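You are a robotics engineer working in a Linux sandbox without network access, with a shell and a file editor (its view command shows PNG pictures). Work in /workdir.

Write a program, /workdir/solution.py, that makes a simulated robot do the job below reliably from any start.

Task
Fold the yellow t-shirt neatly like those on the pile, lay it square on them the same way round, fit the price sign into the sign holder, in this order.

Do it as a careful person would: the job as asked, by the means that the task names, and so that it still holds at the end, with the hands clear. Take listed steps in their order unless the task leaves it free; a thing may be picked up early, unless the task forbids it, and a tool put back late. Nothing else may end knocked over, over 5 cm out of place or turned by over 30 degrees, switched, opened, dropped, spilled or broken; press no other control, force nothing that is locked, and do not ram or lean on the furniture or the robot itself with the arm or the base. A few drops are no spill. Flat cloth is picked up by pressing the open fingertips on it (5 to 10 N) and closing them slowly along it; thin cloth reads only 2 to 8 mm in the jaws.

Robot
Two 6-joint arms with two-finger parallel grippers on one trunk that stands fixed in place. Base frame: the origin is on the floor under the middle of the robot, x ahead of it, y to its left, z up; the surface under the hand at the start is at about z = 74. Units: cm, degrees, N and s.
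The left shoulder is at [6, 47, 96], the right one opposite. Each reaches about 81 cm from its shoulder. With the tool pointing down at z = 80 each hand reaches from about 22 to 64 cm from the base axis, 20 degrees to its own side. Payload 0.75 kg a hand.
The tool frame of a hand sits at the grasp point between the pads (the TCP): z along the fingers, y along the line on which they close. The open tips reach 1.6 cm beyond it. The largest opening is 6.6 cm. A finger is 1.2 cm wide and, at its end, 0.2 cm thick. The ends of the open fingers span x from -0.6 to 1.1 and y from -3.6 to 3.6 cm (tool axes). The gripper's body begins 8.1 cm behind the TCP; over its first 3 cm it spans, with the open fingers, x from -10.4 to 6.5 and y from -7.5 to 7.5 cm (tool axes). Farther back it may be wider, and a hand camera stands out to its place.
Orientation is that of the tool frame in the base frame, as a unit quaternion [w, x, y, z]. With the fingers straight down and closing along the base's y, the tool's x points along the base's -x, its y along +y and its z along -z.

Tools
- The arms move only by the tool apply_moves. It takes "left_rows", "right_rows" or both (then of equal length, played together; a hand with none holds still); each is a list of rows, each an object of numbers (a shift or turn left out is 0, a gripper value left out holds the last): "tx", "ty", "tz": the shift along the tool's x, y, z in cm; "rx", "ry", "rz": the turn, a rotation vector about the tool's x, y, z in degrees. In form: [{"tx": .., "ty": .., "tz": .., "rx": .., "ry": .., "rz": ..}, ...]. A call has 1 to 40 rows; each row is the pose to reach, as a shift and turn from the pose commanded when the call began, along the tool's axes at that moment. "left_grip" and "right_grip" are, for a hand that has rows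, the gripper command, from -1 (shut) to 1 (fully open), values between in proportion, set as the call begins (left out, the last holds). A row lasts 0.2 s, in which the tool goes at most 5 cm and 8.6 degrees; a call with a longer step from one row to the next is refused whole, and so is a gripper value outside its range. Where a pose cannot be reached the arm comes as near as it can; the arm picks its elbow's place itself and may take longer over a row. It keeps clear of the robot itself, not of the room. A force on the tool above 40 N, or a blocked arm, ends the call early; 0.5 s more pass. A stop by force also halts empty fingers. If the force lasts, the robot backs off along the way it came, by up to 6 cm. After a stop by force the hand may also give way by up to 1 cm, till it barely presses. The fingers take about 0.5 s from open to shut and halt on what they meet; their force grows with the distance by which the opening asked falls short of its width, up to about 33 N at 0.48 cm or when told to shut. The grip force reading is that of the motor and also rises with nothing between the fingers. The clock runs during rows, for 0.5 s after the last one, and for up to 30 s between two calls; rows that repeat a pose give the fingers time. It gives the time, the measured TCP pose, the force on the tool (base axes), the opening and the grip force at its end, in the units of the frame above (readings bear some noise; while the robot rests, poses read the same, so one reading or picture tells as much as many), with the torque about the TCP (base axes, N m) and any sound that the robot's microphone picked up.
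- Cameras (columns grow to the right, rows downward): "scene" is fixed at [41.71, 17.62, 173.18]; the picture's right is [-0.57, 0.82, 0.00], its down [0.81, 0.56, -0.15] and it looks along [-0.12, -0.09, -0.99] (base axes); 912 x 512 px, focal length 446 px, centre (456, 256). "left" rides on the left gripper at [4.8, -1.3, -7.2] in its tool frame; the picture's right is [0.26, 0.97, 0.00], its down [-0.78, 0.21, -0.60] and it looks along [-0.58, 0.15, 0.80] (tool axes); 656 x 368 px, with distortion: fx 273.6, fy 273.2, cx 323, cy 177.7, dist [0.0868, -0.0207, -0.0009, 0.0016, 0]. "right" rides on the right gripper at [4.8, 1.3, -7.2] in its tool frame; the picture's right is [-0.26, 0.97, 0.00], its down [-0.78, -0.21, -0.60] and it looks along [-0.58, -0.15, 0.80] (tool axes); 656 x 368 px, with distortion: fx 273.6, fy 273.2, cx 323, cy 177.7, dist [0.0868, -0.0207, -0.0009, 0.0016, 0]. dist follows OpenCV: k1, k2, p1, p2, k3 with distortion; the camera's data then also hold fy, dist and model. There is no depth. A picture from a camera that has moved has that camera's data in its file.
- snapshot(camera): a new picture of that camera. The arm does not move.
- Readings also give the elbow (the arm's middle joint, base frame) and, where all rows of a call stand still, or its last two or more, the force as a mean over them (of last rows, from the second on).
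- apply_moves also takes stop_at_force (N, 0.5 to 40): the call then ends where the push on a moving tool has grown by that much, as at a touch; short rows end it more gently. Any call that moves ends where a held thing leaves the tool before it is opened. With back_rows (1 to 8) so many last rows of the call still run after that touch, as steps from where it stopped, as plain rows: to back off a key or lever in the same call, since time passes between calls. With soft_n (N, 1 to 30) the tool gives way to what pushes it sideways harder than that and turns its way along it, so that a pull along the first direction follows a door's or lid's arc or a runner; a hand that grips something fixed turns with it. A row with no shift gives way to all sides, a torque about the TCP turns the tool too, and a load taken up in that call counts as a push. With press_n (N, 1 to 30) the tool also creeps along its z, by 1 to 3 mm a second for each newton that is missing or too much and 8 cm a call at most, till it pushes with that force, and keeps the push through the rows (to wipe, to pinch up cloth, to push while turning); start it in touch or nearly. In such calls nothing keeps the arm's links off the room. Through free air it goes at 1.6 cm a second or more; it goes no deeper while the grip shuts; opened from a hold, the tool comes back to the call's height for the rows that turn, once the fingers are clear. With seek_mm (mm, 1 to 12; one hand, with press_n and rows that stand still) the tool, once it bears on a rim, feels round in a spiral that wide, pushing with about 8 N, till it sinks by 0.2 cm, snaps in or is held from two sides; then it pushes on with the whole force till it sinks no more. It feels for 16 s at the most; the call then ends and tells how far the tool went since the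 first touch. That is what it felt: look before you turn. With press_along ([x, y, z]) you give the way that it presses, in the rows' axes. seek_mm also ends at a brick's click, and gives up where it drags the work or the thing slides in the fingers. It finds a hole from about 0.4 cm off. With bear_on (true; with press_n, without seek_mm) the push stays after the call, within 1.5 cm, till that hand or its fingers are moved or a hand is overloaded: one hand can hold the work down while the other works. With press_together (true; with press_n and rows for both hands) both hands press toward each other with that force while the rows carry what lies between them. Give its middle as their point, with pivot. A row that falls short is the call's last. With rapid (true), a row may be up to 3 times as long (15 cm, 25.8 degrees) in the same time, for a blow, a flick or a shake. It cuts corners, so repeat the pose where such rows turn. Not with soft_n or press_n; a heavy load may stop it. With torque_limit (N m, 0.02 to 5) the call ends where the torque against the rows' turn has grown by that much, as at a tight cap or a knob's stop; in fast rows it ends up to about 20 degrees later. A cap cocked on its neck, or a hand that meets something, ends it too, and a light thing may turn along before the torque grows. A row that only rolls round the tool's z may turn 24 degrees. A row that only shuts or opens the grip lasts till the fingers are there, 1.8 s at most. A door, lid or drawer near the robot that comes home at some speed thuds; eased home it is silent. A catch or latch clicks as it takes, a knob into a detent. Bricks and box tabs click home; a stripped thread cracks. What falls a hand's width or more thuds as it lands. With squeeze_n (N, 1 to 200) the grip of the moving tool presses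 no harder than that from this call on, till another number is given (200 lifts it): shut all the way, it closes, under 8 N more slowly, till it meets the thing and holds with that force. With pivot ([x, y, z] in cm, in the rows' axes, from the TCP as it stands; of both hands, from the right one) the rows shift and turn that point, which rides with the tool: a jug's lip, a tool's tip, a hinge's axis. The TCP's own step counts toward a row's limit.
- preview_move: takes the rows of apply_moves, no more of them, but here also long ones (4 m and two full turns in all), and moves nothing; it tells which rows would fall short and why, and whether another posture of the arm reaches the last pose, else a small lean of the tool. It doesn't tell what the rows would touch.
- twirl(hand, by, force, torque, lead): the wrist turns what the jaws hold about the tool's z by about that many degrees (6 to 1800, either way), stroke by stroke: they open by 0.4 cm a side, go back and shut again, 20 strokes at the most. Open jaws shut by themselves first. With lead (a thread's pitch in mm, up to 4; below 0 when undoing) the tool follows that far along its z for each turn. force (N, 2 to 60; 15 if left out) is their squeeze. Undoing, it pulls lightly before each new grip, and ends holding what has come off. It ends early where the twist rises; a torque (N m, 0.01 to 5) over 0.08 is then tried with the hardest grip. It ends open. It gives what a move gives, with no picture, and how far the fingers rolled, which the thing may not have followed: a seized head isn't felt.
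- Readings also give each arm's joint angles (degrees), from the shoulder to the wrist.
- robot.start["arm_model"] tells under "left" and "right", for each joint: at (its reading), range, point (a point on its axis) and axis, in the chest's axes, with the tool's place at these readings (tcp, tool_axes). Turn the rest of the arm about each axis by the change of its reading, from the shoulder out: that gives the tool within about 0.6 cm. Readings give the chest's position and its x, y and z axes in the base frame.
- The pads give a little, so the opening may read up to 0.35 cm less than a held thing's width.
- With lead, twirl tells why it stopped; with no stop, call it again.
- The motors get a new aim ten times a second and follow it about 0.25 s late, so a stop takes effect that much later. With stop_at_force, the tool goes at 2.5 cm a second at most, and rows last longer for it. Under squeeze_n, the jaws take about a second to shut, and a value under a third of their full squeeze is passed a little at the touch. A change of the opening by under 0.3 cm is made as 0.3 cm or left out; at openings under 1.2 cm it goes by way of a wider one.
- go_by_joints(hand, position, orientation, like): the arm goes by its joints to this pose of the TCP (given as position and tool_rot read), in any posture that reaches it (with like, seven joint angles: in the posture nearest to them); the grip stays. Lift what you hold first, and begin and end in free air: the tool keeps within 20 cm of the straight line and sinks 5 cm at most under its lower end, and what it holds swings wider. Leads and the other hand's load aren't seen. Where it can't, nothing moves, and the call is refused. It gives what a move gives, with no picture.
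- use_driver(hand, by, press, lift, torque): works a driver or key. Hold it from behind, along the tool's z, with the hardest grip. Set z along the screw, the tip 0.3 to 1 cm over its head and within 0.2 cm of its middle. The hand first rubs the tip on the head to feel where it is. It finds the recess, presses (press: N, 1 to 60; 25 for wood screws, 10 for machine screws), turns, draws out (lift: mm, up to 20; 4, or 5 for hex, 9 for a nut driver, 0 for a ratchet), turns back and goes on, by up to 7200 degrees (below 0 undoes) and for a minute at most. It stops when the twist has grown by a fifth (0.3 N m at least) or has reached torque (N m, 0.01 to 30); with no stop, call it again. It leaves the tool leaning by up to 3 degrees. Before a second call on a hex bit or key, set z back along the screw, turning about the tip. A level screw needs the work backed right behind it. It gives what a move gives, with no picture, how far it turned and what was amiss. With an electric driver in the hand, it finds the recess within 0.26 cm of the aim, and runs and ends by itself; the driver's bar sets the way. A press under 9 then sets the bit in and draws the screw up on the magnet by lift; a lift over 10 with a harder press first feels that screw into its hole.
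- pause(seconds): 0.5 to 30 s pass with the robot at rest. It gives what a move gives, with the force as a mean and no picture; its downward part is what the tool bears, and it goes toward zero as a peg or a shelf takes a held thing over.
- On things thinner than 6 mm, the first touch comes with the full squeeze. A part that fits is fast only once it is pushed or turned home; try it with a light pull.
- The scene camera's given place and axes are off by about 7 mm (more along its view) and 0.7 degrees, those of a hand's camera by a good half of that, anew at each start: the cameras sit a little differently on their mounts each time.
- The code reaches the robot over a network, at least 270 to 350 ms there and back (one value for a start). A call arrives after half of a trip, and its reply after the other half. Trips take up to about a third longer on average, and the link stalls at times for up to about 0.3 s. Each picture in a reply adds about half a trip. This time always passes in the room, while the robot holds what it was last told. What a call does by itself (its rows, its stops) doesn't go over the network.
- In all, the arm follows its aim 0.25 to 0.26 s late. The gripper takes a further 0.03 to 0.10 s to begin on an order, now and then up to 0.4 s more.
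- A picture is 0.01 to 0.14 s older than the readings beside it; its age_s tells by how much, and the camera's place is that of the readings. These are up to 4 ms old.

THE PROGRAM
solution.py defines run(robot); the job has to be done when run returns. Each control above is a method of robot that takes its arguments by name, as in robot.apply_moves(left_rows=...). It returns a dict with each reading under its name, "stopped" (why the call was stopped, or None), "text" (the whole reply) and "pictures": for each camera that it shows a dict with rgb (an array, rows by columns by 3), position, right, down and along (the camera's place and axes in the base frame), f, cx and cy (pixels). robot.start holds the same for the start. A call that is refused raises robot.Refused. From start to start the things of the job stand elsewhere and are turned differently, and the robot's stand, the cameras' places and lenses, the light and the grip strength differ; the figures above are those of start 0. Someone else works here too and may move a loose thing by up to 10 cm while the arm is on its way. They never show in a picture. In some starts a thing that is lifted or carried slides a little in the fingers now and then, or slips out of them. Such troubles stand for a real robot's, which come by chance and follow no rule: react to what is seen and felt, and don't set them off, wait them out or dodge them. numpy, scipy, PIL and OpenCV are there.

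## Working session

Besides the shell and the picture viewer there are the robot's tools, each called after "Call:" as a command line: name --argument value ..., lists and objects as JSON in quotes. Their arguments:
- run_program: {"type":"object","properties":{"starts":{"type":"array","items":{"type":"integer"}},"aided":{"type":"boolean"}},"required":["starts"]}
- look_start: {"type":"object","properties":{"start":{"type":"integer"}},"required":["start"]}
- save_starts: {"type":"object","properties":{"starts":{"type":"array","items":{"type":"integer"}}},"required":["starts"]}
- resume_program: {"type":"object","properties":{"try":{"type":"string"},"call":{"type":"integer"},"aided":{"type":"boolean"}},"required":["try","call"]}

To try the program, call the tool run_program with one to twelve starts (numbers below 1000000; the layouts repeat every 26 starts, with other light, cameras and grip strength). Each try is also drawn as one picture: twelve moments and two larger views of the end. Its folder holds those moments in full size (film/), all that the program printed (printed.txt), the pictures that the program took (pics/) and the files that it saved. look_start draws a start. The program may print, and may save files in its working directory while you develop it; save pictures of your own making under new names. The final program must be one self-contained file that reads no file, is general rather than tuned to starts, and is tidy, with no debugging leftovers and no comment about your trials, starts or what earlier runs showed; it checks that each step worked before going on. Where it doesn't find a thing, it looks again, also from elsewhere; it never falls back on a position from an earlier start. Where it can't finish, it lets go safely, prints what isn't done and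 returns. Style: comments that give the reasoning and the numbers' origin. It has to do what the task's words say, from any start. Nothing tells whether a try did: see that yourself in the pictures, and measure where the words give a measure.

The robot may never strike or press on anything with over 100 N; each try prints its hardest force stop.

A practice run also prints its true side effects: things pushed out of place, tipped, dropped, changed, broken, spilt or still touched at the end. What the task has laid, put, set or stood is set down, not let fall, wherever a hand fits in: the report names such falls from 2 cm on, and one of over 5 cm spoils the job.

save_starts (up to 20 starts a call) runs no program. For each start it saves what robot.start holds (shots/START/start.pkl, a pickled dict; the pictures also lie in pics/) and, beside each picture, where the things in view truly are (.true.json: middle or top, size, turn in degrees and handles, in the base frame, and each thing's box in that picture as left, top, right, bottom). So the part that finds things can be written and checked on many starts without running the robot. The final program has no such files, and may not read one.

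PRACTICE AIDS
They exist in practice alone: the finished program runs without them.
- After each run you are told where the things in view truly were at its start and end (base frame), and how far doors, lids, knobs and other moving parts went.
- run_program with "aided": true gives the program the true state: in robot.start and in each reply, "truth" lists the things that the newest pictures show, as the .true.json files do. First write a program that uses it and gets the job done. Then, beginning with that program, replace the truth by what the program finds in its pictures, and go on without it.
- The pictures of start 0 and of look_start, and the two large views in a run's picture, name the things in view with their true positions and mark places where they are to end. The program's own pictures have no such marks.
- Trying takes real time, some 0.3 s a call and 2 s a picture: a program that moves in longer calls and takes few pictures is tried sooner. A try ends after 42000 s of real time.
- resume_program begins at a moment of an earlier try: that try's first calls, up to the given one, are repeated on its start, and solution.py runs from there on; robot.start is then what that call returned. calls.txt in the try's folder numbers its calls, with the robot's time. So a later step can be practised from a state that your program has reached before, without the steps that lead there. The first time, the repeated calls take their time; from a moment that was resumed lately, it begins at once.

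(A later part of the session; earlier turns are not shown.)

Call:
run_program --starts '[302,305,244,175,253,224,235,304,157,287,243,310]' --aided true

```text
start 302: the program ran to its end; ended at 361 s after 190 calls; force stops 0; side effects: none; picture: runs/050_start302/film.png
truly, at the start (base frame, cm): yellow t-shirt middle [57.1, 33.7, 77.2], its own corners (two of the hem, then the upper outer ends) [[49.6, 30.0, 74.2], [55.8, 33.7, 74.2], [64.6, 25.2, 74.1], [49.5, 39.1, 74.1]], the middle of its top edge [65.2, 33.5, 74.5], 19% lying open; price sign middle [32.4, -7.5, 76.5], turned -120.0 degrees; sign holder top [33.5, 1.0, 74.6], turned -90.0 degrees; folded yellow t-shirt middle [56.0, -2.8, 77.1], turned -91.0 degrees; lacquer tin middle [41.0, -26.0, 77.1], turned 0.0 degrees; folded yellow t-shirt middle [55.9, -2.7, 75.0], turned -94.0 degrees; lacquer tin middle [42.0, -36.0, 77.1], turned 0.0 degrees; striped napkin middle [45.9, 71.3, 76.5], its own corners [[38.1, 72.8, 74.1], [42.1, 65.0, 74.2], [41.5, 62.2, 74.1], [56.1, 75.6, 75.0]], 19% lying open
truly, at the end (base frame, cm): yellow t-shirt middle [54.4, -4.2, 79.8], its own corners (two of the hem, then the upper outer ends) [[61.8, -7.0, 78.3], [64.8, -5.0, 78.3], [59.9, 0.0, 79.3], [54.3, -7.6, 78.3]], the middle of its top edge [65.5, -2.6, 79.0], 24% lying open; price sign middle [32.4, -7.5, 76.5], turned -120.0 degrees; sign holder top [33.5, 1.0, 74.6], turned -90.0 degrees; lacquer tin middle [40.5, -46.0, 77.1], turned 0.0 degrees; striped napkin middle [45.9, 71.3, 76.5], its own corners [[38.1, 72.8, 74.1], [42.1, 65.0, 74.2], [41.5, 62.2, 74.1], [56.1, 75.6, 75.0]], 19% lying open; lacquer tin middle [42.0, -36.0, 77.1], turned 0.0 degrees

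start 305: the program ran to its end; ended at 379 s after 214 calls; force stops 1, the hardest at 60 N; side effects: fair pile was pushed out of place; picture: runs/050_start305/film.png
truly, at the start (base frame, cm): yellow t-shirt middle [60.5, 17.1, 77.2], its own corners (two of the hem, then the upper outer ends) [[52.3, 16.2, 74.2], [59.3, 17.6, 74.2], [64.7, 6.5, 74.1], [55.3, 24.9, 74.1]], the middle of its top edge [68.1, 14.2, 74.5], 19% lying open; price sign middle [34.6, -15.6, 76.5], turned -66.0 degrees; sign holder top [38.5, -14.0, 74.6], turned -90.0 degrees; folded yellow t-shirt middle [57.4, -16.0, 77.1], turned -83.0 degrees; folded yellow t-shirt middle [57.5, -15.3, 75.0], turned -86.0 degrees; lacquer tin middle [46.0, -41.0, 77.1], turned 0.0 degrees
truly, at the end (base frame, cm): yellow t-shirt middle [54.6, -7.2, 79.4], its own corners (two of the hem, then the upper outer ends) [[60.3, -8.2, 78.3], [64.5, -13.9, 78.3], [57.2, -5.4, 79.8], [55.7, -9.1, 78.5]], the middle of its top edge [66.7, -6.9, 79.0], 28% lying open; price sign middle [34.6, -15.6, 76.5], turned -66.0 degrees; sign holder top [38.5, -14.0, 74.6], turned -90.0 degrees; lacquer tin middle [45.5, -61.0, 77.1], turned 0.0 degrees; lacquer tin middle [47.0, -51.0, 77.1], turned 0.0 degrees; striped napkin middle [50.9, 56.3, 76.5], its own corners [[43.1, 57.8, 74.1], [47.0, 50.0, 74.2], [46.5, 47.2, 74.1], [61.1, 60.6, 75.0]], 19% lying open; lacquer tin middle [46.0, -41.0, 77.1], turned 0.0 degrees

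start 244: the program ran to its end; ended at 290 s after 145 calls; force stops 0; side effects: none; picture: runs/050_start244/film.png
truly, at the start (base frame, cm): yellow t-shirt middle [62.5, 32.0, 77.2], its own corners (two of the hem, then the upper outer ends) [[54.5, 29.6, 74.2], [61.1, 32.2, 74.2], [68.5, 22.3, 74.1], [55.9, 38.7, 74.1]], the middle of its top edge [70.5, 30.5, 74.5], 19% lying open; price sign middle [38.0, -10.9, 76.5], turned -93.0 degrees; sign holder top [38.5, -4.0, 74.6], turned -90.0 degrees; folded yellow t-shirt middle [55.5, -2.1, 77.1], turned -68.0 degrees; folded yellow t-shirt middle [55.2, -1.8, 75.0], turned -70.0 degrees; lacquer tin middle [46.0, -31.0, 77.1], turned 0.0 degrees; lacquer tin middle [47.0, -41.0, 77.1], turned 0.0 degrees; striped napkin middle [50.9, 66.3, 76.5], its own corners [[43.0, 67.8, 74.1], [47.0, 60.0, 74.2], [46.5, 57.3, 74.1], [61.0, 70.6, 75.0]], 19% lying open
truly, at the end (base frame, cm): yellow t-shirt middle [52.6, -0.9, 78.0], its own corners (two of the hem, then the upper outer ends) [[57.5, 15.1, 75.5], [66.1, -4.9, 78.3], [57.4, -11.3, 74.9], [50.4, 17.8, 75.0]], the middle of its top edge [61.2, -1.5, 81.4], 41% lying open; price sign middle [38.0, -10.9, 76.5], turned -93.0 degrees; sign holder top [38.5, -4.0, 74.6], turned -90.0 degrees; lacquer tin middle [45.5, -51.0, 77.1], turned 0.0 degrees; striped napkin middle [50.9, 66.3, 76.5], its own corners [[43.0, 67.8, 74.1], [47.0, 60.0, 74.2], [46.5, 57.3, 74.1], [61.0, 70.6, 75.0]], 19% lying open; lacquer tin middle [47.0, -41.0, 77.1], turned 0.0 degrees
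Not done: fold; the arms do not get through with the shirt.

start 175: the program ran to its end; ended at 264 s after 138 calls; force stops 0; side effects: fair pile was pushed out of place; picture: runs/050_start175/film.png
truly, at the start (base frame, cm): yellow t-shirt middle [60.5, 17.1, 77.2], its own corners (two of the hem, then the upper outer ends) [[52.3, 16.2, 74.2], [59.3, 17.6, 74.2], [64.7, 6.5, 74.1], [55.3, 24.9, 74.1]], the middle of its top edge [68.1, 14.2, 74.5], 19% lying open; price sign middle [34.6, -15.6, 76.5], turned -66.0 degrees; sign holder top [38.5, -14.0, 74.6], turned -90.0 degrees; folded yellow t-shirt middle [57.4, -16.0, 77.1], turned -83.0 degrees; folded yellow t-shirt middle [57.5, -15.3, 75.0], turned -86.0 degrees; lacquer tin middle [46.0, -41.0, 77.1], turned 0.0 degrees
truly, at the end (base frame, cm): yellow t-shirt middle [56.3, 13.2, 75.9], its own corners (two of the hem, then the upper outer ends) [[47.0, 24.3, 74.2], [51.4, 14.5, 76.8], [41.1, -1.3, 75.5], [75.5, 24.5, 75.8]], the middle of its top edge [54.8, 17.8, 74.4], 32% lying open; price sign middle [34.6, -15.6, 76.5], turned -66.0 degrees; sign holder top [38.5, -14.0, 74.6], turned -90.0 degrees; lacquer tin middle [45.5, -61.0, 77.1], turned 0.0 degrees; lacquer tin middle [47.0, -51.0, 77.1], turned 0.0 degrees; striped napkin middle [50.9, 56.3, 76.5], its own corners [[43.1, 57.8, 74.1], [47.0, 50.0, 74.2], [46.5, 47.2, 74.1], [61.1, 60.6, 75.0]], 19% lying open; lacquer tin middle [46.0, -41.0, 77.1], turned 0.0 degrees
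Not done: fold; the fingers get no hold of the cloth.

start 253: the program ran to its end; ended at 278 s after 150 calls; force stops 0; side effects: fair pile was pushed out of place; picture: runs/050_start253/film.png
truly, at the start (base frame, cm): yellow t-shirt middle [60.5, 17.2, 77.2], its own corners (two of the hem, then the upper outer ends) [[52.3, 16.2, 74.2], [59.3, 17.6, 74.2], [64.7, 6.6, 74.1], [55.3, 24.9, 74.1]], the middle of its top edge [68.1, 14.2, 74.5], 19% lying open; price sign middle [34.6, -15.6, 76.5], turned -66.0 degrees; sign holder top [38.5, -14.0, 74.6], turned -90.0 degrees; folded yellow t-shirt middle [57.5, -16.0, 77.1], turned -83.0 degrees; folded yellow t-shirt middle [57.5, -15.3, 75.0], turned -86.0 degrees; lacquer tin middle [46.0, -41.0, 77.1], turned 0.0 degrees
truly, at the end (base frame, cm): yellow t-shirt middle [52.4, -4.9, 77.7], its own corners (two of the hem, then the upper outer ends) [[61.8, 9.7, 74.9], [59.4, -14.2, 78.9], [57.2, -19.3, 74.1], [53.0, 12.1, 74.1]], the middle of its top edge [62.6, -7.2, 78.8], 41% lying open; price sign middle [34.6, -15.6, 76.5], turned -66.0 degrees; sign holder top [38.5, -14.0, 74.6], turned -90.0 degrees; lacquer tin middle [45.5, -61.0, 77.1], turned 0.0 degrees; lacquer tin middle [47.0, -51.0, 77.1], turned 0.0 degrees; striped napkin middle [50.9, 56.3, 76.5], its own corners [[43.0, 57.8, 74.1], [47.0, 50.0, 74.2], [46.5, 47.3, 74.1], [61.0, 60.6, 75.0]], 19% lying open; lacquer tin middle [46.0, -41.0, 77.1], turned 0.0 degrees
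Not done: fold; the arms do not get through with the shirt.

start 224: the program ran to its end; ended at 295 s after 147 calls; force stops 0; side effects: none; picture: runs/050_start224/film.png
truly, at the start (base frame, cm): yellow t-shirt middle [57.1, 33.7, 77.2], its own corners (two of the hem, then the upper outer ends) [[49.6, 30.0, 74.2], [55.8, 33.7, 74.2], [64.6, 25.2, 74.1], [49.5, 39.1, 74.1]], the middle of its top edge [65.2, 33.5, 74.5], 19% lying open; price sign middle [32.4, -7.5, 76.5], turned -120.0 degrees; sign holder top [33.5, 1.0, 74.6], turned -90.0 degrees; folded yellow t-shirt middle [56.0, -2.8, 77.1], turned -91.0 degrees; folded yellow t-shirt middle [55.9, -2.7, 75.0], turned -94.0 degrees; lacquer tin middle [41.0, -26.0, 77.1], turned 0.0 degrees; cinnamon tin middle [65.0, 60.0, 76.3], turned -90.0 degrees; lacquer tin middle [42.0, -36.0, 77.1], turned 0.0 degrees; striped napkin middle [45.9, 71.3, 76.5], its own corners [[38.1, 72.8, 74.1], [42.1, 65.0, 74.2], [41.5, 62.2, 74.1], [56.1, 75.6, 75.0]], 19% lying open
truly, at the end (base frame, cm): yellow t-shirt middle [50.6, -3.8, 78.5], its own corners (two of the hem, then the upper outer ends) [[60.1, 6.8, 74.8], [59.3, -11.7, 80.1], [57.1, -12.8, 78.9], [54.1, 12.2, 74.8]], the middle of its top edge [58.1, -8.2, 79.1], 34% lying open; price sign middle [32.4, -7.5, 76.5], turned -120.0 degrees; sign holder top [33.5, 1.0, 74.6], turned -90.0 degrees; lacquer tin middle [40.5, -46.0, 77.1], turned 0.0 degrees; striped napkin middle [45.9, 71.3, 76.5], its own corners [[38.1, 72.8, 74.1], [42.1, 65.0, 74.2], [41.5, 62.2, 74.1], [56.1, 75.6, 75.0]], 19% lying open
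Not done: fold; the arms do not get through with the shirt.

start 235: the program ran to its end; ended at 457 s after 244 calls; force stops 0; side effects: none; picture: runs/050_start235/film.png
truly, at the start (base frame, cm): yellow t-shirt middle [54.6, 22.5, 77.2], its own corners (two of the hem, then the upper outer ends) [[46.5, 24.6, 74.2], [53.6, 23.4, 74.2], [54.7, 11.1, 74.1], [52.5, 31.6, 74.1]], the middle of its top edge [60.6, 17.0, 74.5], 19% lying open; price sign middle [40.5, -13.0, 76.5], turned -100.0 degrees; sign holder top [38.5, -4.0, 74.6], turned -90.0 degrees; folded yellow t-shirt middle [57.2, -1.8, 77.1], turned -76.0 degrees; folded yellow t-shirt middle [57.1, -0.9, 75.0], turned -78.0 degrees; lacquer tin middle [46.0, -31.0, 77.1], turned 0.0 degrees; lacquer tin middle [47.0, -41.0, 77.1], turned 0.0 degrees
truly, at the end (base frame, cm): yellow t-shirt middle [54.9, -3.7, 78.0], its own corners (two of the hem, then the upper outer ends) [[63.9, 9.5, 74.7], [65.0, -8.8, 78.3], [58.4, -16.1, 74.7], [52.0, 13.9, 75.1]], the middle of its top edge [64.5, -4.7, 78.7], 41% lying open; price sign middle [34.6, -15.8, 76.5], turned -87.0 degrees; sign holder top [38.5, -4.0, 74.6], turned -90.0 degrees; lacquer tin middle [45.5, -51.0, 77.1], turned 0.0 degrees; striped napkin middle [50.9, 66.3, 76.5], its own corners [[43.1, 67.8, 74.1], [47.1, 60.0, 74.2], [46.5, 57.2, 74.1], [61.1, 70.6, 75.0]], 19% lying open; lacquer tin middle [47.0, -41.0, 77.1], turned 0.0 degrees
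Not done: fold; the arms do not get through with the shirt.

start 304: the program ran to its end; ended at 400 s after 203 calls; force stops 0; side effects: fair pile was pushed out of place; picture: runs/050_start304/film.png
truly, at the start (base frame, cm): yellow t-shirt middle [56.0, 39.6, 77.2], its own corners (two of the hem, then the upper outer ends) [[47.8, 38.0, 74.2], [54.7, 40.0, 74.2], [61.0, 29.4, 74.1], [50.0, 46.9, 74.1]], the middle of its top edge [63.8, 37.3, 74.5], 19% lying open; price sign middle [50.3, -12.3, 76.5], turned -67.0 degrees; sign holder top [43.5, 1.0, 74.6], turned -90.0 degrees; lacquer tin middle [51.0, -26.0, 77.1], turned 0.0 degrees
truly, at the end (base frame, cm): yellow t-shirt middle [58.2, -6.0, 79.4], its own corners (two of the hem, then the upper outer ends) [[67.7, -2.8, 78.3], [68.9, -11.1, 78.7], [58.5, -3.6, 79.2], [62.1, -7.2, 79.5]], the middle of its top edge [67.9, -5.1, 78.9], 29% lying open; price sign middle [40.4, -10.4, 76.5], turned -85.0 degrees; sign holder top [43.5, 1.0, 74.6], turned -90.0 degrees; lacquer tin middle [50.5, -46.0, 77.1], turned 0.0 degrees; striped napkin middle [55.9, 71.3, 76.5], its own corners [[48.1, 72.8, 74.1], [52.1, 65.0, 74.2], [51.5, 62.2, 74.1], [66.1, 75.6, 75.0]], 19% lying open

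start 157: the program ran to its end; ended at 513 s after 284 calls; force stops 0; side effects: none; picture: runs/050_start157/film.png
truly, at the start (base frame, cm): yellow t-shirt middle [54.6, 22.5, 77.2], its own corners (two of the hem, then the upper outer ends) [[46.5, 24.6, 74.2], [53.6, 23.4, 74.2], [54.7, 11.1, 74.1], [52.5, 31.6, 74.1]], the middle of its top edge [60.6, 17.0, 74.5], 19% lying open; price sign middle [40.5, -13.0, 76.5], turned -100.0 degrees; sign holder top [38.5, -4.0, 74.6], turned -90.0 degrees; folded yellow t-shirt middle [57.2, -1.8, 77.1], turned -76.0 degrees; folded yellow t-shirt middle [57.1, -0.9, 75.0], turned -78.0 degrees; lacquer tin middle [46.0, -31.0, 77.1], turned 0.0 degrees; lacquer tin middle [47.0, -41.0, 77.1], turned 0.0 degrees
truly, at the end (base frame, cm): yellow t-shirt middle [57.2, -1.9, 79.4], its own corners (two of the hem, then the upper outer ends) [[67.0, -1.8, 74.1], [66.3, -8.9, 75.2], [47.3, -3.3, 79.7], [54.6, -2.7, 78.4]], the middle of its top edge [64.6, -0.3, 80.3], 27% lying open; price sign middle [34.5, -15.3, 76.5], turned -90.0 degrees; sign holder top [38.5, -4.0, 74.6], turned -90.0 degrees; lacquer tin middle [45.5, -51.0, 77.1], turned 0.0 degrees; striped napkin middle [50.9, 66.3, 76.5], its own corners [[43.1, 67.8, 74.1], [47.1, 60.0, 74.2], [46.5, 57.2, 74.1], [61.1, 70.6, 75.0]], 19% lying open; lacquer tin middle [47.0, -41.0, 77.1], turned 0.0 degrees
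Not done: fold; the folded shirt's print is not to be seen.

start 287: the program ran to its end; ended at 316 s after 170 calls; force stops 0; side effects: none; picture: runs/050_start287/film.png
truly, at the start (base frame, cm): yellow t-shirt middle [54.6, 22.5, 77.2], its own corners (two of the hem, then the upper outer ends) [[46.5, 24.6, 74.2], [53.6, 23.4, 74.2], [54.7, 11.1, 74.1], [52.4, 31.6, 74.1]], the middle of its top edge [60.6, 17.1, 74.5], 19% lying open; price sign middle [40.5, -13.0, 76.5], turned -100.0 degrees; sign holder top [38.5, -4.0, 74.6], turned -90.0 degrees; folded yellow t-shirt middle [57.2, -1.8, 77.1], turned -76.0 degrees; folded yellow t-shirt middle [57.1, -0.9, 75.0], turned -78.0 degrees; lacquer tin middle [46.0, -31.0, 77.1], turned 0.0 degrees; lacquer tin middle [47.0, -41.0, 77.1], turned 0.0 degrees
truly, at the end (base frame, cm): yellow t-shirt middle [52.1, -3.9, 78.4], its own corners (two of the hem, then the upper outer ends) [[60.4, 9.1, 75.2], [59.3, -7.3, 78.6], [57.5, -17.1, 74.1], [50.9, 11.4, 75.3]], the middle of its top edge [61.0, -5.8, 79.5], 37% lying open; price sign middle [34.7, -15.6, 76.5], turned -88.0 degrees; sign holder top [38.5, -4.0, 74.6], turned -90.0 degrees; lacquer tin middle [45.5, -51.0, 77.1], turned 0.0 degrees; striped napkin middle [50.9, 66.3, 76.5], its own corners [[43.0, 67.8, 74.1], [47.0, 60.0, 74.2], [46.5, 57.3, 74.1], [61.0, 70.6, 75.0]], 19% lying open; lacquer tin middle [47.0, -41.0, 77.1], turned 0.0 degrees
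Not done: fold; the arms do not get through with the shirt.

start 243: the program ran to its end; ended at 298 s after 153 calls; force stops 0; side effects: none; picture: runs/050_start243/film.png
truly, at the start (base frame, cm): yellow t-shirt middle [61.3, 32.9, 77.2], its own corners (two of the hem, then the upper outer ends) [[53.1, 31.5, 74.2], [60.0, 33.3, 74.2], [66.1, 22.6, 74.1], [55.5, 40.3, 74.1]], the middle of its top edge [69.1, 30.4, 74.5], 19% lying open; price sign middle [34.7, -17.1, 76.5], turned -94.0 degrees; sign holder top [38.5, -4.0, 74.6], turned -90.0 degrees; folded yellow t-shirt middle [59.8, -8.0, 77.1], turned -82.0 degrees; lacquer tin middle [46.0, -31.0, 77.1], turned 0.0 degrees; folded yellow t-shirt middle [59.8, -7.2, 75.0], turned -85.0 degrees
truly, at the end (base frame, cm): yellow t-shirt middle [56.2, -4.4, 78.2], its own corners (two of the hem, then the upper outer ends) [[64.3, 9.2, 75.1], [64.0, -11.5, 78.5], [60.5, -18.7, 74.8], [58.7, 14.5, 75.0]], the middle of its top edge [66.3, -8.4, 78.8], 39% lying open; price sign middle [34.7, -17.1, 76.5], turned -94.0 degrees; sign holder top [38.5, -4.0, 74.6], turned -90.0 degrees; lacquer tin middle [45.5, -51.0, 77.1], turned 0.0 degrees; striped napkin middle [50.9, 66.3, 76.5], its own corners [[43.1, 67.8, 74.1], [47.1, 60.0, 74.2], [46.5, 57.2, 74.1], [61.1, 70.6, 75.0]], 19% lying open; lacquer tin middle [47.0, -41.0, 77.1], turned 0.0 degrees
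Not done: fold; the arms do not get through with the shirt.

start 310: the program ran to its end; ended at 356 s after 185 calls; force stops 0; side effects: fair pile was pushed out of place; picture: runs/050_start310/film.png
truly, at the start (base frame, cm): yellow t-shirt middle [50.4, 37.1, 77.2], its own corners (two of the hem, then the upper outer ends) [[42.1, 37.0, 74.2], [49.2, 37.7, 74.2], [53.4, 26.1, 74.1], [46.0, 45.3, 74.1]], the middle of its top edge [57.7, 33.3, 74.5], 19% lying open; price sign middle [44.4, -10.8, 76.5], turned -124.0 degrees; sign holder top [33.5, 1.0, 74.6], turned -90.0 degrees; folded yellow t-shirt middle [55.8, 6.0, 77.1], turned -88.0 degrees; lacquer tin middle [41.0, -26.0, 77.1], turned 0.0 degrees; folded yellow t-shirt middle [55.7, 6.4, 75.0], turned -90.0 degrees; lacquer tin middle [42.0, -36.0, 77.1], turned 0.0 degrees
truly, at the end (base frame, cm): yellow t-shirt middle [52.5, -2.0, 78.4], its own corners (two of the hem, then the upper outer ends) [[60.7, 9.6, 75.1], [61.9, -7.7, 78.6], [58.1, -15.0, 75.0], [54.6, 14.0, 75.1]], the middle of its top edge [62.4, -3.9, 78.7], 35% lying open; price sign middle [28.5, -10.2, 76.5], turned -95.0 degrees; sign holder top [33.5, 1.0, 74.6], turned -90.0 degrees; lacquer tin middle [40.5, -46.0, 77.1], turned 0.0 degrees; striped napkin middle [45.9, 71.3, 76.5], its own corners [[38.1, 72.8, 74.1], [42.1, 65.0, 74.2], [41.5, 62.2, 74.1], [56.1, 75.6, 75.0]], 19% lying open; lacquer tin middle [42.0, -36.0, 77.1], turned 0.0 degrees
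Not done: fold; the arms do not get through with the shirt.
```

```bash
cd /workdir; for s in 302 305 244 175 253 224; do echo "=== $s"; grep -E "^(MEAS|OVERHANG|LEVEL|HEM|SPOILT|PACKET|Not done|STUCK|Traceback)" runs/050_start$s/log.txt runs/050_start$s/printed.txt 2>/dev/null | cut -d: -f2- | cut -c1-230; done; ls runs/050_start302
```

```text
=== 302
OVERHANG [-0.29  0.76  0.02]
MEAS start 0.02 [-0.32  1.21] [ 19.83  15.57  20.42 -14.89  20.52   0.33]
OVERHANG [0.29 0.36 1.99]
MEAS stroke -2 0.36 [-1.65  1.17] [ 19.89  14.67  18.82 -14.81  19.68  -0.64]
OVERHANG [-0.99  0.09 -0.09]
MEAS stroke 2 -0.09 [-0.29  0.86] [ 19.9   14.87  20.52 -14.79  20.44   0.73]
OVERHANG [2.03 2.65 2.72]
MEAS tug -2 2.65 [-2.19  0.52] [ 19.9   14.87  20.52 -14.79  20.23   0.44]
HEM0 29.19 0.0 0.27 [-2.35 -0.13  6.26]
HEM 29.19 0.06 0.27 [-3.98 -0.07  9.44]
HEM0 29.44 0.0 0.33 [-2.17 -0.19  6.38]
HEM 29.44 3.12 0.33 [-3.86 -0.12  9.52]
PACKET [-2.09 -0.99] -0.71 0.6682943
PACKET [0.07 1.25] 1.2 0.38761312
=== 305
OVERHANG [ 0.   -1.39 -0.37]
MEAS start -0.37 [-0.03  0.16] [ 15.91  15.44  19.22 -14.42  21.63  -1.87]
OVERHANG [ 0.   -0.31  1.87]
MEAS stroke -2 0.0 [-1.6   0.14] [ 15.83  14.54  17.42 -14.38  20.25  -2.87]
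OVERHANG [ 0.   -1.26 -0.14]
MEAS stroke 2 -0.14 [-0.22 -0.4 ] [ 15.84  14.64  19.22 -14.42  21.24  -1.74]
OVERHANG [0.   1.17 2.19]
MEAS tug -2 1.17 [-1.92 -0.72] [ 15.84  14.64  19.22 -14.42  21.11  -2.13]
HEM0 16.38 0.31 0.41 [-2.17  0.1   7.94]
HEM 16.38 0.62 0.41 [-4.06  0.3  10.59]
HEM0 16.25 0.0 0.44 [-2.08  0.06  8.21]
HEM 16.25 0.5 0.44 [-3.84  0.41 10.81]
PACKET [-2.37  0.13] -5.03 0.7356982
PACKET [-0.51  0.84] -2.08 0.6691044
=== 244
OVERHANG [ 0.   -0.85  0.18]
MEAS start 0.0 [-0.47  1.49] [ 18.57  16.61  21.27 -13.57  20.42   0.54]
OVERHANG [0.   0.36 2.44]
MEAS stroke -2 0.36 [-1.9   1.54] [ 18.7   15.9   19.13 -14.71  19.19  -0.78]
OVERHANG [ 0.   -0.31  0.52]
MEAS stroke 2 0.0 [-0.67  0.97] [ 18.61  15.94  21.32 -13.7   20.3    0.27]
OVERHANG [0.   0.9  2.61]
MEAS tug -2 0.9 [-2.09  0.68] [ 18.61  15.94  21.23 -13.66  18.7   -1.66]
HEM0 27.12 0.12 0.29 [-2.35 -0.82  5.98]
HEM 27.12 2.5 0.29 [-3.86 -1.34  9.19]
Not done: fold; the arms do not get through with the shirt.
=== 175
Not done: fold; the fingers get no hold of the cloth.
=== 253
OVERHANG [-0.52 -0.31  0.3 ]
MEAS start -0.31 [-0.41  2.75] [ 19.87  16.38  20.43 -14.07  20.87   1.78]
OVERHANG [1.57 0.49 2.94]
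MEAS stroke -2 1.57 [-2.13  2.61] [ 19.74  15.18  18.57 -14.47  19.63   0.61]
OVERHANG [-0.52 -0.31  0.84]
MEAS stroke 2 -0.31 [-0.9   2.04] [ 19.78  15.58  20.52 -14.08  20.67   1.8 ]
OVERHANG [1.45 1.43 2.81]
MEAS tug -2 1.45 [-2.16  1.84] [ 19.78  15.58  20.52 -14.08  20.45   1.62]
HEM0 21.5 0.0 0.32 [-2.08 -0.24  6.66]
HEM 21.5 2.62 0.32 [-3.76 -0.09  9.69]
Not done: fold; the arms do not get through with the shirt.
=== 224
OVERHANG [ 0.   -0.18  0.39]
MEAS start 0.0 [-0.46  2.57] [ 18.59  16.74  20.05 -13.53  20.64   1.24]
OVERHANG [0.   0.63 2.7 ]
MEAS stroke -2 0.63 [-2.11  1.97] [ 18.63  16.14  18.89 -14.2   19.99   0.5 ]
OVERHANG [ 0.   -0.45  1.11]
MEAS stroke 2 0.0 [-1.13  1.72] [ 18.63  16.14  20.43 -13.2   20.52   1.63]
OVERHANG [0.   1.57 3.56]
MEAS tug -2 1.57 [-2.76  1.44] [ 18.63  16.04  20.23 -13.12  19.04  -0.36]
SPOILT
HEM0 21.31 2.0 0.39 [-2.08  0.18  8.35]
HEM 21.31 6.62 0.39 [-3.5  -0.11 10.64]
Not done: fold; the arms do not get through with the shirt.
calls.txt
film
film.png
log.txt
pics
printed.txt
snaps.pkl
solution.py
```

```bash
cd /workdir && cat src/p5.py
```

```text
# ---------------------------------------------------------------- the job

SIDES = {"left": 1, "right": -1}


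class Grip(NamedTuple):
    """A pinch of cloth: where, the hand's heading, the jaws' opening, the shift for another try,
    the least tilt of the hand, its roll, which lowers the finger on its right, and how thick
    a good hold reads at least."""
    spot: np.ndarray
    heading: float
    jaws: float
    shift: np.ndarray
    tilt: float = 0.0
    roll: float = 0.0
    thick: float = HELD


class Job:
    def __init__(self, robot):
        self.robot, self.arms = robot, Arms(robot)
        self.camera_error = ()
        self.mounts = {hand: np.zeros(3) for hand in HANDS}      # the hand cameras' errors
        self.room = self.home = self.last_view = None
        self.heap_moved = False
        self.taken_at = {}          # for each hand that holds something, the pose it took it in

    # ------------------------------------------------------------ looking

    def picture(self, camera):
        return self.robot.snapshot(camera=camera)["pictures"][camera]

    def scene(self):
        return View(self.picture("scene"), *self.camera_error)

    def hand_view(self, hand):
        picture = self.picture(hand)
        (read, read_turn), (true, true_turn) = self.arms.reading(hand), self.arms.pose(hand)
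        turn, lens = true_turn * read_turn.inv(), np.array(picture["position"]) - read
        return View(picture, true + turn.apply(lens) + true_turn.apply(self.mounts[hand]) - read - lens, turn)

    def views(self, *spots):
        """The scene with the hands out of it; then, if more is asked for, each spot from a hand."""
        self.arms.park()
        self.last_view = self.scene()
        yield self.last_view
        for spot in spots:
            hand = min(HANDS, key=lambda hand: distance(hand, spot))
            # The camera sees past the fingers best some 20 cm ahead of a hand held this high.
            out = way(bearing(hand, spot)) * max(distance(hand, spot) - 20, 24)
            self.arms.go(hand, radial(hand, at(SHOULDER[hand] + out, 112), 10), jaws=6.6, hold=2)
            view = self.hand_view(hand)
            self.arms.park()
            yield view

    def search(self, finder, *spots):
        return next((found for found in map(finder, self.views(*spots)) if found is not None), None)

    def find(self, what, finder, *spots):
        found = self.search(finder, *spots)
        if found is None:
            raise Trouble(f"the {what} is not to be seen")
        return found

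    def disturbed(self):
        """Whether there now is cloth where the last look showed bare table: someone has moved it."""
        bare = ndimage.binary_erosion(Chart.of(self.last_view, "table", TABLE) > 0.5, iterations=3)
        view = self.scene()
        # The darkest sides of the arms may take on any hue.
        area = np.sum(bare & (Chart.of(view, "cloth", TABLE) > 0.5) & (Chart.of(view, "light", TABLE) > -0.5)) * Chart.STEP ** 2
        log('DISTURBED', area)  #DEV
        return area > 12

    def calibrate(self):
        """Show the shut fingertips to the scene camera, to make arms and camera agree."""
        arms, picture = self.arms, self.picture("scene")
        empty, sightings = View(picture), []
        # Wrists bent down and up by turns, which tells the forearm's error from the waist's.
        for count, (z, dx, dy, least) in enumerate([(104, 8, 10, 30), (104, -4, 10, 30), (94, -4, 10, 85), (94, 8, 10, 85),
                                                    (98, 2, 14, 85), (108, 2, 7, 60)]):
            if count >= 4 and all(sum(seen[0] == hand for seen in sightings) >= 3 for hand in HANDS):
                break
            axis = empty.axes[2]
            middle = np.clip(empty.position + axis * (z - empty.position[2]) / axis[2], (36, -6, z), (46, 12, z))
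            poses = {}
            for hand, side in SIDES.items():
                point = middle + vec(dx, dy * side, 0)
                # Seen from less than 60 degrees off its length, the gripper hides its fingertips.
                tilts = [tilt for tilt in range(least, 90, 5)
                         if aim(bearing(hand, point), tilt).apply(UP) @ unit(point - empty.position) < 0.5]
                poses[hand] = leaned(hand, point, aim(bearing(hand, point), min(tilts, default=90)))
            arms.move({hand: [pose] for hand, pose in poses.items()}, dict.fromkeys(HANDS, 0), hold=2)
            view = self.scene()
            for hand in HANDS:
                point, turn = arms.reading(hand)
                tip = point + TIP * turn.apply(UP)
                offset = fingertip_offset(view, empty, tip, turn.apply(UP))
                if offset is not None:
                    sightings.append((hand, (point, turn), view.project(tip + offset)))
        self.camera_error, errors = fit_errors(picture, sightings)
        log('CAL', len(sightings), self.camera_error[0], self.camera_error[1].as_rotvec(degrees=True), *errors.values())  #DEV
        for hand in HANDS:
            arms.set_errors(hand, errors[hand])

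    def calibrate_hand_camera(self, hand, *spots):
        """Show a hand's camera its own open fingers, with the table behind them."""
        for spot in spots:
            self.arms.go(hand, radial(hand, at(spot, 93)), jaws=6.6, hold=2)
            error = mount_error(View(self.picture(hand)), *self.arms.reading(hand))
            if error is not None:
                self.mounts[hand] = error
                return

    def survey(self):
        """Find the holder, the sign and the pile, and map the table."""
        self.arms.park()
        self.calibrate()
        ahead = [vec(x, y, 0) for x in (40, 60) for y in (-15, 15)]
        holder = self.find("sign holder", find_holder, *ahead)
        sign = self.find("sign", lambda view: find_sign(view, holder), holder(-10), holder(-10, -12), holder(10))
        self.home = self.find("pile", find_pile, *ahead[::-1])
        self.room = Room(self.last_view, holder, sign, self.home)
        self.calibrate_hand_camera("right", holder(-8, -3), holder(-14, -8), holder(0, 0), holder(-14, 0))
        log('SURVEY', holder, sign, self.home, 'edge', self.room.edge)  #DEV

    def check_things(self):
        """Note where pile and sign are in the last view, in case someone has moved them."""
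        room, view = self.room, self.last_view
        room.sign, pile = find_sign(view, room.holder) or room.sign, find_pile(view, room.pile)
        if pile and not pile.near(room.pile, 1.5, 8):
            log('PILE MOVED', room.pile, pile)  #DEV
            self.home = Place(self.home.origin + pile.origin - room.pile.origin,
                              self.home.heading + pile.heading - room.pile.heading)
            room.pile = pile

    def hover(self, points):
        """Bring the hands over these points. False if things were moved since the last look."""
        self.arms.move({hand: [radial(hand, at(point, 93))] for hand, point in points.items()})
        return not self.disturbed()

    def look_again(self):
        next(self.views())
        self.check_things()

    # ------------------------------------------------------------ the pile

    def drag(self, hand, start, shift, turn):
        """Press the open fingertips on something and draw it along by friction, turning it."""
        arms, heading = self.arms, bearing(hand, start + shift / 2)
        shift = shift + 0.6 * unit(shift)         # the soft arm ends about that short
        steps = [(start + shift * share, heading + turn * (share - 0.5)) for share in np.linspace(0, 1, 7)]
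        tilt = next((tilt for tilt in range(10, 47, 3) if all(posture(hand, *touching(*step, tilt))[0] > 1 for step in steps)), 47)
        poses = [touching(*step, tilt) for step in steps]
        arms.touch_down({hand: poses[0]}, {hand: 6.6})
        arms.press(hand, 8)
        off = arms.aimed[hand][0] - poses[0][0]
        arms.go(hand, *[(point + off, rotation) for point, rotation in poses[1:]], step=1, hold=1, **arms.pressing(hand, 8))
        arms.lift([hand], 8)

    def bring_pile(self):
        """Draw the pile to where both hands reach it."""
        room = self.room
        for count in range(5):
            _, stroke = room.plan(self.home)
            log('PLAN', _, stroke)  #DEV
            if stroke is None:
                return
            if self.hover({stroke.hand: stroke.start}):
                self.drag(stroke.hand, at(stroke.start, PILE_TOP), stroke.shift, stroke.pile.heading - room.pile.heading)
                room.pile = self.find("pile", lambda view: find_pile(view, stroke.pile), stroke.pile.origin)
                log('PILE want', stroke.pile, 'got', room.pile, room.lay_cost(room.pile.origin, room.pile.heading))  #DEV
                if room.lay_cost(room.pile.origin, room.pile.heading) < 2.5 + 1.5 * count and room.return_cost(self.home) < 10:
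                    return
            else:
                self.look_again()
        # At this cost the hands fall short by 3 cm.
        if room.lay_cost(room.pile.origin, room.pile.heading) > 35:
            raise Trouble("the pile does not come within reach")

    def push_pile(self):
        """Push the pile homeward by its lowest shirt; pressing on top would only shift the new one."""
        arms, room = self.arms, self.room
        if self.home.near(room.pile, *MAY_STAY) or room.push_home(self.home) is None:
            return
        rim = room.pile.to_base(Likeness.POINTS)
        stack = self.find("pile", lambda view: Likeness(view, room.pile) if view.sees(rim).mean() > 0.55 else None, room.pile.origin)
        for _ in range(8):
            stroke = None if self.home.near(room.pile, *MAY_STAY) else room.push_home(self.home)
            if stroke is None:
                break
            log('PUSH', stroke)  #DEV
            hand, along = stroke.hand, unit(stroke.shift)
            length = np.linalg.norm(stroke.shift) + 0.5      # the soft arm ends about that short
            points = [at(stroke.start + along * s, TABLE + 1.3) for s in (*np.linspace(-RUN_UP, length, 5), length - 2.5)]
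            poses = [touching(point, *level(hand, point, stroke.heading, 25)) for point in points]
            if self.hover({hand: points[0]}):
                arms.go(hand, leaned(hand, poses[0][0] + UP * 9, poses[0][1]), jaws=0)
                arms.go(hand, (poses[0][0] + UP * 7 - at(arms.lag(hand), 0), poses[0][1]))
                arms.go(hand, (arms.aimed[hand][0] - UP * 7, poses[0][1]), step=2)
                lag = arms.lag(hand)
                arms.go(hand, *[(point - lag, turn) for point, turn in poses], step=1)
                arms.lift([hand], 10)
            room.pile = self.find("pile", lambda view: stack.find(view, stroke.pile), stroke.pile.origin)
            log('PILE want', stroke.pile, 'got', room.pile, 'home', self.home)  #DEV

    def return_pile(self):
        self.push_pile()
        if not self.home.near(self.room.pile, 4.5, 28):
            raise Trouble("the pile cannot be pushed home")

    # ------------------------------------------------------------ the shirt

    def find_shirt(self):
        """The points that the loose shirt covers, from a view that shows all of it."""
        def whole(view):
            cloth = loose_cloth(view, self.room.pile)
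            return cloth if cloth is not None and whole_in_view(view, cloth) else None

        self.look_again()
        part = loose_cloth(self.last_view, self.room.pile)
        if part is not None and whole_in_view(self.last_view, part):
            return part
        spots = [] if part is None else [part.mean(0)]
        return self.find("shirt", whole, *spots, vec(52, 35, 0), vec(42, 22, 0), vec(60, 20, 0))

    def slide_heap(self, middle, spots, goal):
        """Slide the heap by its top till the right sleeve's spot is at the goal, the other left of it."""
        arms, swing = self.arms, wrap(80 - heading_of(spots["left"] - spots["right"]))
        point, lean = radial("left", at(middle, TABLE + 2.6))
        arms.go("left", (point + UP * 6, lean), (point, lean), jaws=6.6, step=3)
        arms.set_jaws({"left": 0})
        # Passing within 5 cm, the sleeve would catch on the pile's corner; so its way bends round that.
        path = np.linspace(spots["right"], goal, 11)
        gaps = self.room.to_pile(path)
        k = gaps.argmin()
        bend = [(k / 10, path[k] + (8 - gaps[k]) * unit(path[k] - self.room.pile.origin))] if 0 < k < 10 and gaps[k] < 5 else []
        for share, spot in bend + [(1, goal)]:
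            turn = Rot.from_euler("z", swing * share, degrees=True)
            pose = leaned("left", at(spot + turn.apply(middle - spots["right"]), TABLE + 3.5), turn * aim(bearing("left", point)))
            for _ in range(3):                    # the loose folds give, which the robot reports as a loss
                if arms.go("left", pose, step=3):
                    break
        arms.set_jaws({"left": 4.3})
        arms.lift(["left"], 14)

    def tow(self, spot, goal):
        """Draw a sleeve's end over the table with the left hand."""
        self.pinch({"left": Grip(spot, bearing("left", spot), 4, -1.2 * way(bearing("left", spot)))})
        turn = self.arms.aimed["left"][1]
        self.carry({"left": [leaned("left", at(point, TABLE + 3.5), turn) for point in (spot, goal)]}, step=2)
        self.release(["left"], 3)

    def place_heap(self, pile):
        """Get the heap clear of a pile at that place, and both sleeves' ends within reach. Gives these."""
        for count in range(5):
            cloth = self.find_shirt()
            # As first found, the right cuff stands open, and its top seems to stick out farthest.
            room, (right, left) = self.room.with_things(pile=pile), sleeve_ends(cloth, 0 if self.heap_moved else -25)
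            # A fold of the heap lies on the left sleeve, from 2 cm behind its end on.
            ends = Place(left, heading_of(left - right) - 90)
            spots = {"right": right + 1.5 * ends.left, "left": ends(0.5, -1.2)}
            spare, goal = min(room.pinch_room(hand, spot) for hand, spot in spots.items()), room.heap_place()
            miss = np.linalg.norm(spots["right"] - goal)
            log('HEAP', len(cloth) / 16, cloth.mean(0), *spots.values(), spare, room.to_pile(cloth).min(), goal)  #DEV
            spots = self.cheat(spots, cloth)  #DEV
            if (spare > -0.7 * count and room.to_pile(cloth).min() > -count) or miss < 2:
                return spots
            if self.heap_moved and room.pinch_room("left", spots["right"]) > -2 and miss < 16:
                if self.hover({"left": spots["right"]}):
                    self.tow(spots["right"], goal)
            elif self.hover({"left": cloth.mean(0)}):
                self.slide_heap(cloth.mean(0), spots, goal)
                self.heap_moved = True
        raise Trouble("the shirt's sleeves do not come within reach")

    def pinch(self, grips):
        """Press the open fingertips on the cloth and shut them along it, hand after hand.
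< truncated lines 280-389 >
... be, and near the line through the chest.
                points = sleeve[free & np.all([view.sample("cloth", sleeve + way(heading)) > 0.5 for heading in range(0, 360, 60)], 0)]
                own = chest.to_own(points)
                return points[(side * own[:, 1] - 0.3 * np.abs(own[:, 0])).argmax()] if len(points) > 8 else None

            spots[hand] = self.search(end, sleeve.mean(0)) if free.sum() > 8 else None
            log('SLEEVE', hand, free.sum(), None if spots[hand] is None else chest.to_own(spots[hand]))  #DEV
            if spots[hand] is None:
                return None
        return spots

    def spread_again(self, hem, chest):
        """Take the shirt up by its sleeves, which lie to both sides of that place, and spread it
        anew. False if they offer no hold."""
        spots = self.find_sleeves(chest)
        if spots is None or not self.hover(spots):
            return False
        self.pinch({hand: Grip(spots[hand], chest.heading + 90, 4, -0.5 * side * chest.left) for hand, side in SIDES.items()})
        # Cloth that lies across the pile takes 4 cm more for the way up and down.
        slack = 2 * (self.room.to_pile(chest.origin) < 0)
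        self.carry({hand: [carrying(hand, at(spots[hand] + out * side * chest.left, z), 15) for out, z in ((0, 84), (slack, 96), (slack, 112))]
                    for hand, side in SIDES.items()}, step=3)
        left, right = (chest.to_own(spots[hand])[1] for hand in HANDS)
        self.shake_out(Place(hem(0, (left + right) / 2), hem.heading), (left - right) / 2 + slack)
        return True

    def shake_out(self, hem, half_span):
        """Shake the shirt out as it hangs by its sleeves, and lay it down face up, its hem there."""
        arms, room, middle = self.arms, self.room, Place(hem(*SPREAD_FROM), hem.heading)

        def routes(*path):
            points = {hand: [middle(ahead, half_span * side, z) for ahead, z in path] for hand, side in SIDES.items()}
            return {hand: [carrying(hand, at(point, max(point[2], room.height(point, 3) + 4)), 15) for point in points[hand]]
                    for hand in HANDS}

        self.carry(routes((12, 117)))
        arms.play(routes(*[(ahead, 117) for ahead in (16, 18, 14, 9, 6, 10, 15, 18, 14, 10, 7, 5, 4, 3)]), rapid=True)
        self.carry(routes((0, 115)), hold=5)
        # The hem hangs 26 to 33 cm under the hands. It has to land early in either case, for cloth
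        # that is still slack at the end falls back over the chest in a roll.
        self.carry(routes((-3, 109), (-1.5, 106), (1.5, 99.5), (9, 94), (26, 83), (29.5, 80)), step=3)
        self.release(HANDS, 4)

    def over_seams(self, line):
        """Bring the hands over the side seams of the shirt that should lie at about that line.
        Gives the line as it is seen; None if the shirt doesn't lie flat."""
        for _ in range(5):
            line = self.search(lambda view: find_flat(view, line), line(-10))
            if line is None:
                break
            self.check_things()
            spots = {hand: line(0, SEAM * side) for hand, side in SIDES.items()}
            beyond = distance("right", spots["right"]) - 70
            if beyond > 2:
                shift = -line.left * (beyond + 1)
                if self.hover({"left": spots["right"]}):
                    self.tow(spots["right"], spots["right"] + shift)
                    line = Place(line.origin + shift, line.heading)
            elif self.hover(spots):
                return line
        return None

    def spread_and_double(self):
        """Spread the shirt out and double it. It is spread anew if it doesn't come to lie flat or
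        is doubled awry, and put back where it was taken if a hand loses it."""
        hem = None
        for count in range(6):
            try:
                if hem is None:
                    self.lift_heap()
                    _, place = self.room.flat_place()
                    log('FLAT PLAN', place)  #DEV
                    self.shake_out(place, SLEEVE)
                    hem = place
                line = self.over_seams(Place(hem(HALF), hem.heading))
                if line is None:
                    if not self.spread_again(hem, Place(hem(28.5, SPREAD_FROM[1]), hem.heading)):
                        break
                    continue
                fold = self.double(line)
                if count > 1 or self.lies_true(fold) or not self.spread_again(hem, Place(fold(11.5), fold.heading)):
                    return fold
            except Slip:
                log('SLIP')  #DEV
                self.let_go()
        raise Trouble("the shirt does not lie spread out")

    def lies_true(self, fold):
        """Whether the print is where it belongs for that fold. If it is over 2 cm short of there,
        the hem juts out beyond the collar; if it is askew, there is a pleat."""
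        seen = self.search(lambda view: find_doubled(view, fold), fold(11))
        if self.force('doubled', 0):  #DEV
            return False  #DEV
        return bool(seen) and fold.to_own(seen.origin)[0] > -2 and fold.gap(seen)[1] < 5

    def double(self, line):
        """Lift the shirt by its side seams, at that line across it, and lay it down doubled."""
        room = self.room
        # The left hand creeps ahead by 0.5 cm as it presses. Front and back together read 0.24 cm or
        # more; if it holds the front alone, the back sags and draws the left side into a pleat.
        headings = self.pinch({"left": Grip(line(-0.5, SEAM + 0.3), line.heading + 90, 3.5, 0.1 * line.ahead, thick=0.225),
                               "right": Grip(line(0, 0.3 - SEAM), line.heading + 90, 3.5, 0.4 * line.left, thick=0.16)})
        fold = Place(room.pile(*DOUBLED), room.pile.heading)
        log('DOUBLED PLAN', fold, room.pile)  #DEV

        def pose(hand, point, place=fold):
            # The hands turn with the shirt, lest they curl its sides.
            return carrying(hand, point, 35, headings[hand] + place.heading - line.heading - bearing(hand, point))

        def stages(place, *path):
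            # The left side comes down beside the pile.
            return [{hand: place(along, SEAM * side + 0.3, PILE_TOP + z - 2.5 * (hand == "left")) for hand, side in SIDES.items()}
                    for along, z in path]

        # Both halves must hang free, although a rising arm trails by 5 cm.
        self.carry({hand: [pose(hand, stage[hand], line) for stage in stages(line, (3, 11), (6, 34))] for hand in HANDS}, step=3.5)
        self.carry({hand: [pose(hand, point)] for hand, point in stages(fold, (TRAIL, 32))[0].items()}, step=3.5, hold=3)
        self.lead(stages(fold, (TRAIL, 26), (TRAIL, 20), (TRAIL - 6, 16), (12, 9.5), (5.5, 4), (3, 2.3), (0.8, 1.8)), pose)
        self.leave_fold(-fold.ahead)
        return fold

    def level_halves(self, planned):
        """Stroke the doubled shirt's upper half along, till its neck is level with the hem and both
        have the pile under them. Gives the fold as it is seen then, and the hem's overhang."""
        for count in range(3):
            fold = self.search(lambda view: find_doubled(view, planned), planned(11))
            if fold is None:
                raise Trouble("the shirt does not lie neatly doubled")
            overhang = hem_overhang(self.last_view, fold, planned)
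            # The pile's top falls away from 10 cm beyond its middle on, and a finger has to rest 0.5 cm short of the neck.
            spare = 10.7 - self.room.pile.to_own(fold(NECK, -CREASE))[0]
            log('LEVEL', count, overhang, spare)  #DEV
            length = np.clip(min(overhang - 0.3, spare), -2.5, 2.5)
            if count == 2 or (abs(length) < 1.1 and spare > -0.4):
                return fold, overhang
            self.stroke(fold, length)

    def stroke(self, fold, length):
        self.drag("right", fold(10.3 + np.copysign(3.3, length), -CREASE, PILE_TOP + 0.6), length * fold.ahead, 0)

    def has_hem(self, fold):
        """Raise the right hand in an arc about the left one. If it holds the hem as well as the
        shoulder, that draws the hem's left corner in, and bare table shows where it lay."""
        arms = self.arms
        point, turn = arms.aimed["right"]
        corner = fold.to_base(combinations(np.arange(17, 25, 0.25), np.arange(9, 20, 0.25), [TABLE]))
        corner = corner[self.scene().sample("cloth", corner) > 0.5]
        self.carry({"right": [leaned("right", point + UP * z - fold.ahead * back, turn) for z, back in ((5, 0.5), (10, 2))]}, step=2.5)  #DEV
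        log('HEM0', len(corner) / 16, np.sum(self.scene().sample("table", corner) > 0.5) / 16, arms.opening("right"), arms.pose("right")[0] - point)  #DEV
        self.carry({"right": [leaned("right", point + UP * z - fold.ahead * back, turn) for z, back in ((10, 2), (13, 3.8))]}, step=2.5)
        bared = np.sum(self.scene().sample("table", corner) > 0.5) / 16
        log('HEM', len(corner) / 16, bared, arms.opening("right"), arms.pose("right")[0] - point)  #DEV
        if bared > 1.2 or len(corner) / 16 < 10:
            return True
        self.carry({"right": [(point + UP * z - fold.ahead * back, turn) for z, back in ((7, 1.5), (3, 0.7), (0.6, 0.7))]}, step=2)
        return False

    def take_crease(self, planned):
        """Pinch the doubled shirt at both ends of its right crease. Gives how far along the pile
        each hand has to set its pinch down, and the hands' headings."""
        arms, pile = self.arms, self.room.pile
        for _ in range(4):
            fold, overhang = self.level_halves(planned)
            neck = Place(fold(NECK), fold.heading)
            neck = find_collar(self.last_view, neck, PILE_TOP + 1.4) or neck
            # Nearer to the pile's rounded end, the left hand's fingers would push the pile away.
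            inset = max(NEAR_PINCH + 0.6 * overhang, -9.2 - pile.to_own(fold(0, -CREASE))[0])
            spots = {"right": neck(FAR_PINCH - NECK, -CREASE), "left": fold(inset, -CREASE)}
            if self.hover(spots):
                break
        # The jaws close across the crease, which forms it. Fingers that both rest on the top sheets
        # leave the hem behind; so the right hand is turned and rolled till one bears on the hem.
        # The other one keeps 1 cm clear of the collar, which it would drag along.
        far = Grip(spots["right"], fold.heading + 33, 5.4, -0.5 * fold.ahead, 35, 6)
        # A thin hold at the fold lets the lower half sag into a pleat.
        near = Grip(spots["left"], fold.heading - 15, 4, 0.9 * fold.ahead, 45, thick=0.225)
        good, far = far, self.spoil(far)  #DEV
        headings = self.pinch({"right": far, "left": near})
        far = good  #DEV
        spots = {hand: arms.tip(hand) for hand in HANDS}
        log('HELD AT', *[fold.to_own(self.arms.tip(hand)) for hand in HANDS], *[pile.to_own(self.arms.tip(hand)) for hand in HANDS], headings)  #DEV
        # A new pinch gathers cloth from the right only, lest it take the collar off the middle.
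        again = far._replace(spot=far.spot - 0.3 * fold.ahead - 1.1 * fold.left, jaws=4.4, roll=9)
        for _ in range(2):
            if self.has_hem(fold):
                break
            arms.set_jaws({"right": again.jaws})
            headings.update(self.pinch({"right": again}))
            spots["right"] = arms.tip("right")
        shift = np.clip(-LAID - pile.to_own(spots["left"])[0], -1.5, 0.5)
        return {hand: pile.to_own(spot)[0] + shift for hand, spot in spots.items()}, headings

    def lay(self, along, headings):
        """Hang the doubled shirt from its right crease and lay it on the pile in a Z."""
        pile, near = self.room.pile, self.arms.tip("left")
        # A hand that twisted would pleat the cloth. Both only lean, away from each other; the left
        # one keeps the nearer to its arm's plane the more the arm is stretched, lest the forearm roll over.
        aside = 6 + 30 * ramp(distance("left", near), 72, 60)
        leans = {"left": 50 * way(max(headings["left"] - 45, bearing("left", near) - aside) - 90),
                 "right": 35 * way(headings["right"] - 5 - 90)}

        def pose(hand, point):
            return leaned(hand, carrying(hand, point)[0], Rot.from_rotvec(leans[hand], degrees=True) * aim(headings[hand]))

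        def stages(*path):
            # The fold's end hangs lower and farther right than the collar's. The left hand makes up
            # for that, which swings the lower edge toward it; so both hands keep ahead while high.
            extra = {"left": vec(1.6, 0.6, 1.0), "right": vec(1.6, 0, 0)}
            return [{hand: pile(*vec(along[hand], left, PILE_TOP + z) + extra[hand] * ramp(z, 2, 10.8)) for hand in HANDS}
                    for left, z in path]

        self.carry({hand: [pose(hand, at(self.arms.tip(hand), PILE_TOP + 13))] for hand in HANDS}, step=2.5, hold=1)
        self.carry({hand: [pose(hand, stage[hand]) for stage in stages((-1, 25), (-6.5, 38))] for hand in HANDS}, step=3.5, hold=2)
        # The left sleeve and flap go down leftward, and are drawn on a little, which smooths them.
        self.lead(stages((-6.5, 33), (-6.5, 27.5), (-1.5, 22.2), (3, 17.3), (7, 17.3), (11, 17.3), (10.6, 13.2))
                  # The front goes back over them, while the right flap trails under it.
                  + stages((8, 12.3), (4, 10), (-3, 5), (-5.9, 2.9), (-5.9, 2.9)), pose)
        self.leave_fold(-pile.left)

    def square_packet(self):
        """See that the folded shirt lies square on the pile. If need be, slide it there by its top;
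        only once, for the fingers dent it."""
        pile = self.room.pile

        def look():
            return self.find("folded shirt's print", lambda view: find_packet(view, pile), pile.origin)

        packet = look()
        if not pile.near(packet, 1.7, 9):
            hand = min(HANDS, key=lambda hand: distance(hand, packet.origin))
            self.drag(hand, packet(0, 0, STACK_TOP - 0.7), pile.origin - packet.origin, pile.heading - packet.heading)
            packet = look()
            state(self, 'squared', pile)  #DEV
        if not pile.near(packet, 2.5, 10) or jutting(self.last_view, pile) > 2.5:
            raise Trouble("the shirt does not lie neatly folded and square on the pile")

    def fold_shirt(self):
        room = self.room
        cost, stroke = room.plan(self.home)
        # The sign is moved out of the way if that helps much, or at all when room is scarce.
        if room.with_things(sign=room.sign_aside()).plan(self.home)[0] < cost - (4 if cost < 20 else 0.5):
            self.stand_sign_aside(self.pick_sign())
            cost, stroke = room.plan(self.home)
        if stroke:
            self.place_heap(stroke.pile)
        self.bring_pile()
        self.lay(*self.take_crease(self.spread_and_double()))
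        state(self, 'laid', room.pile)  #DEV
        self.inspect()  #DEV
        self.square_packet()
```

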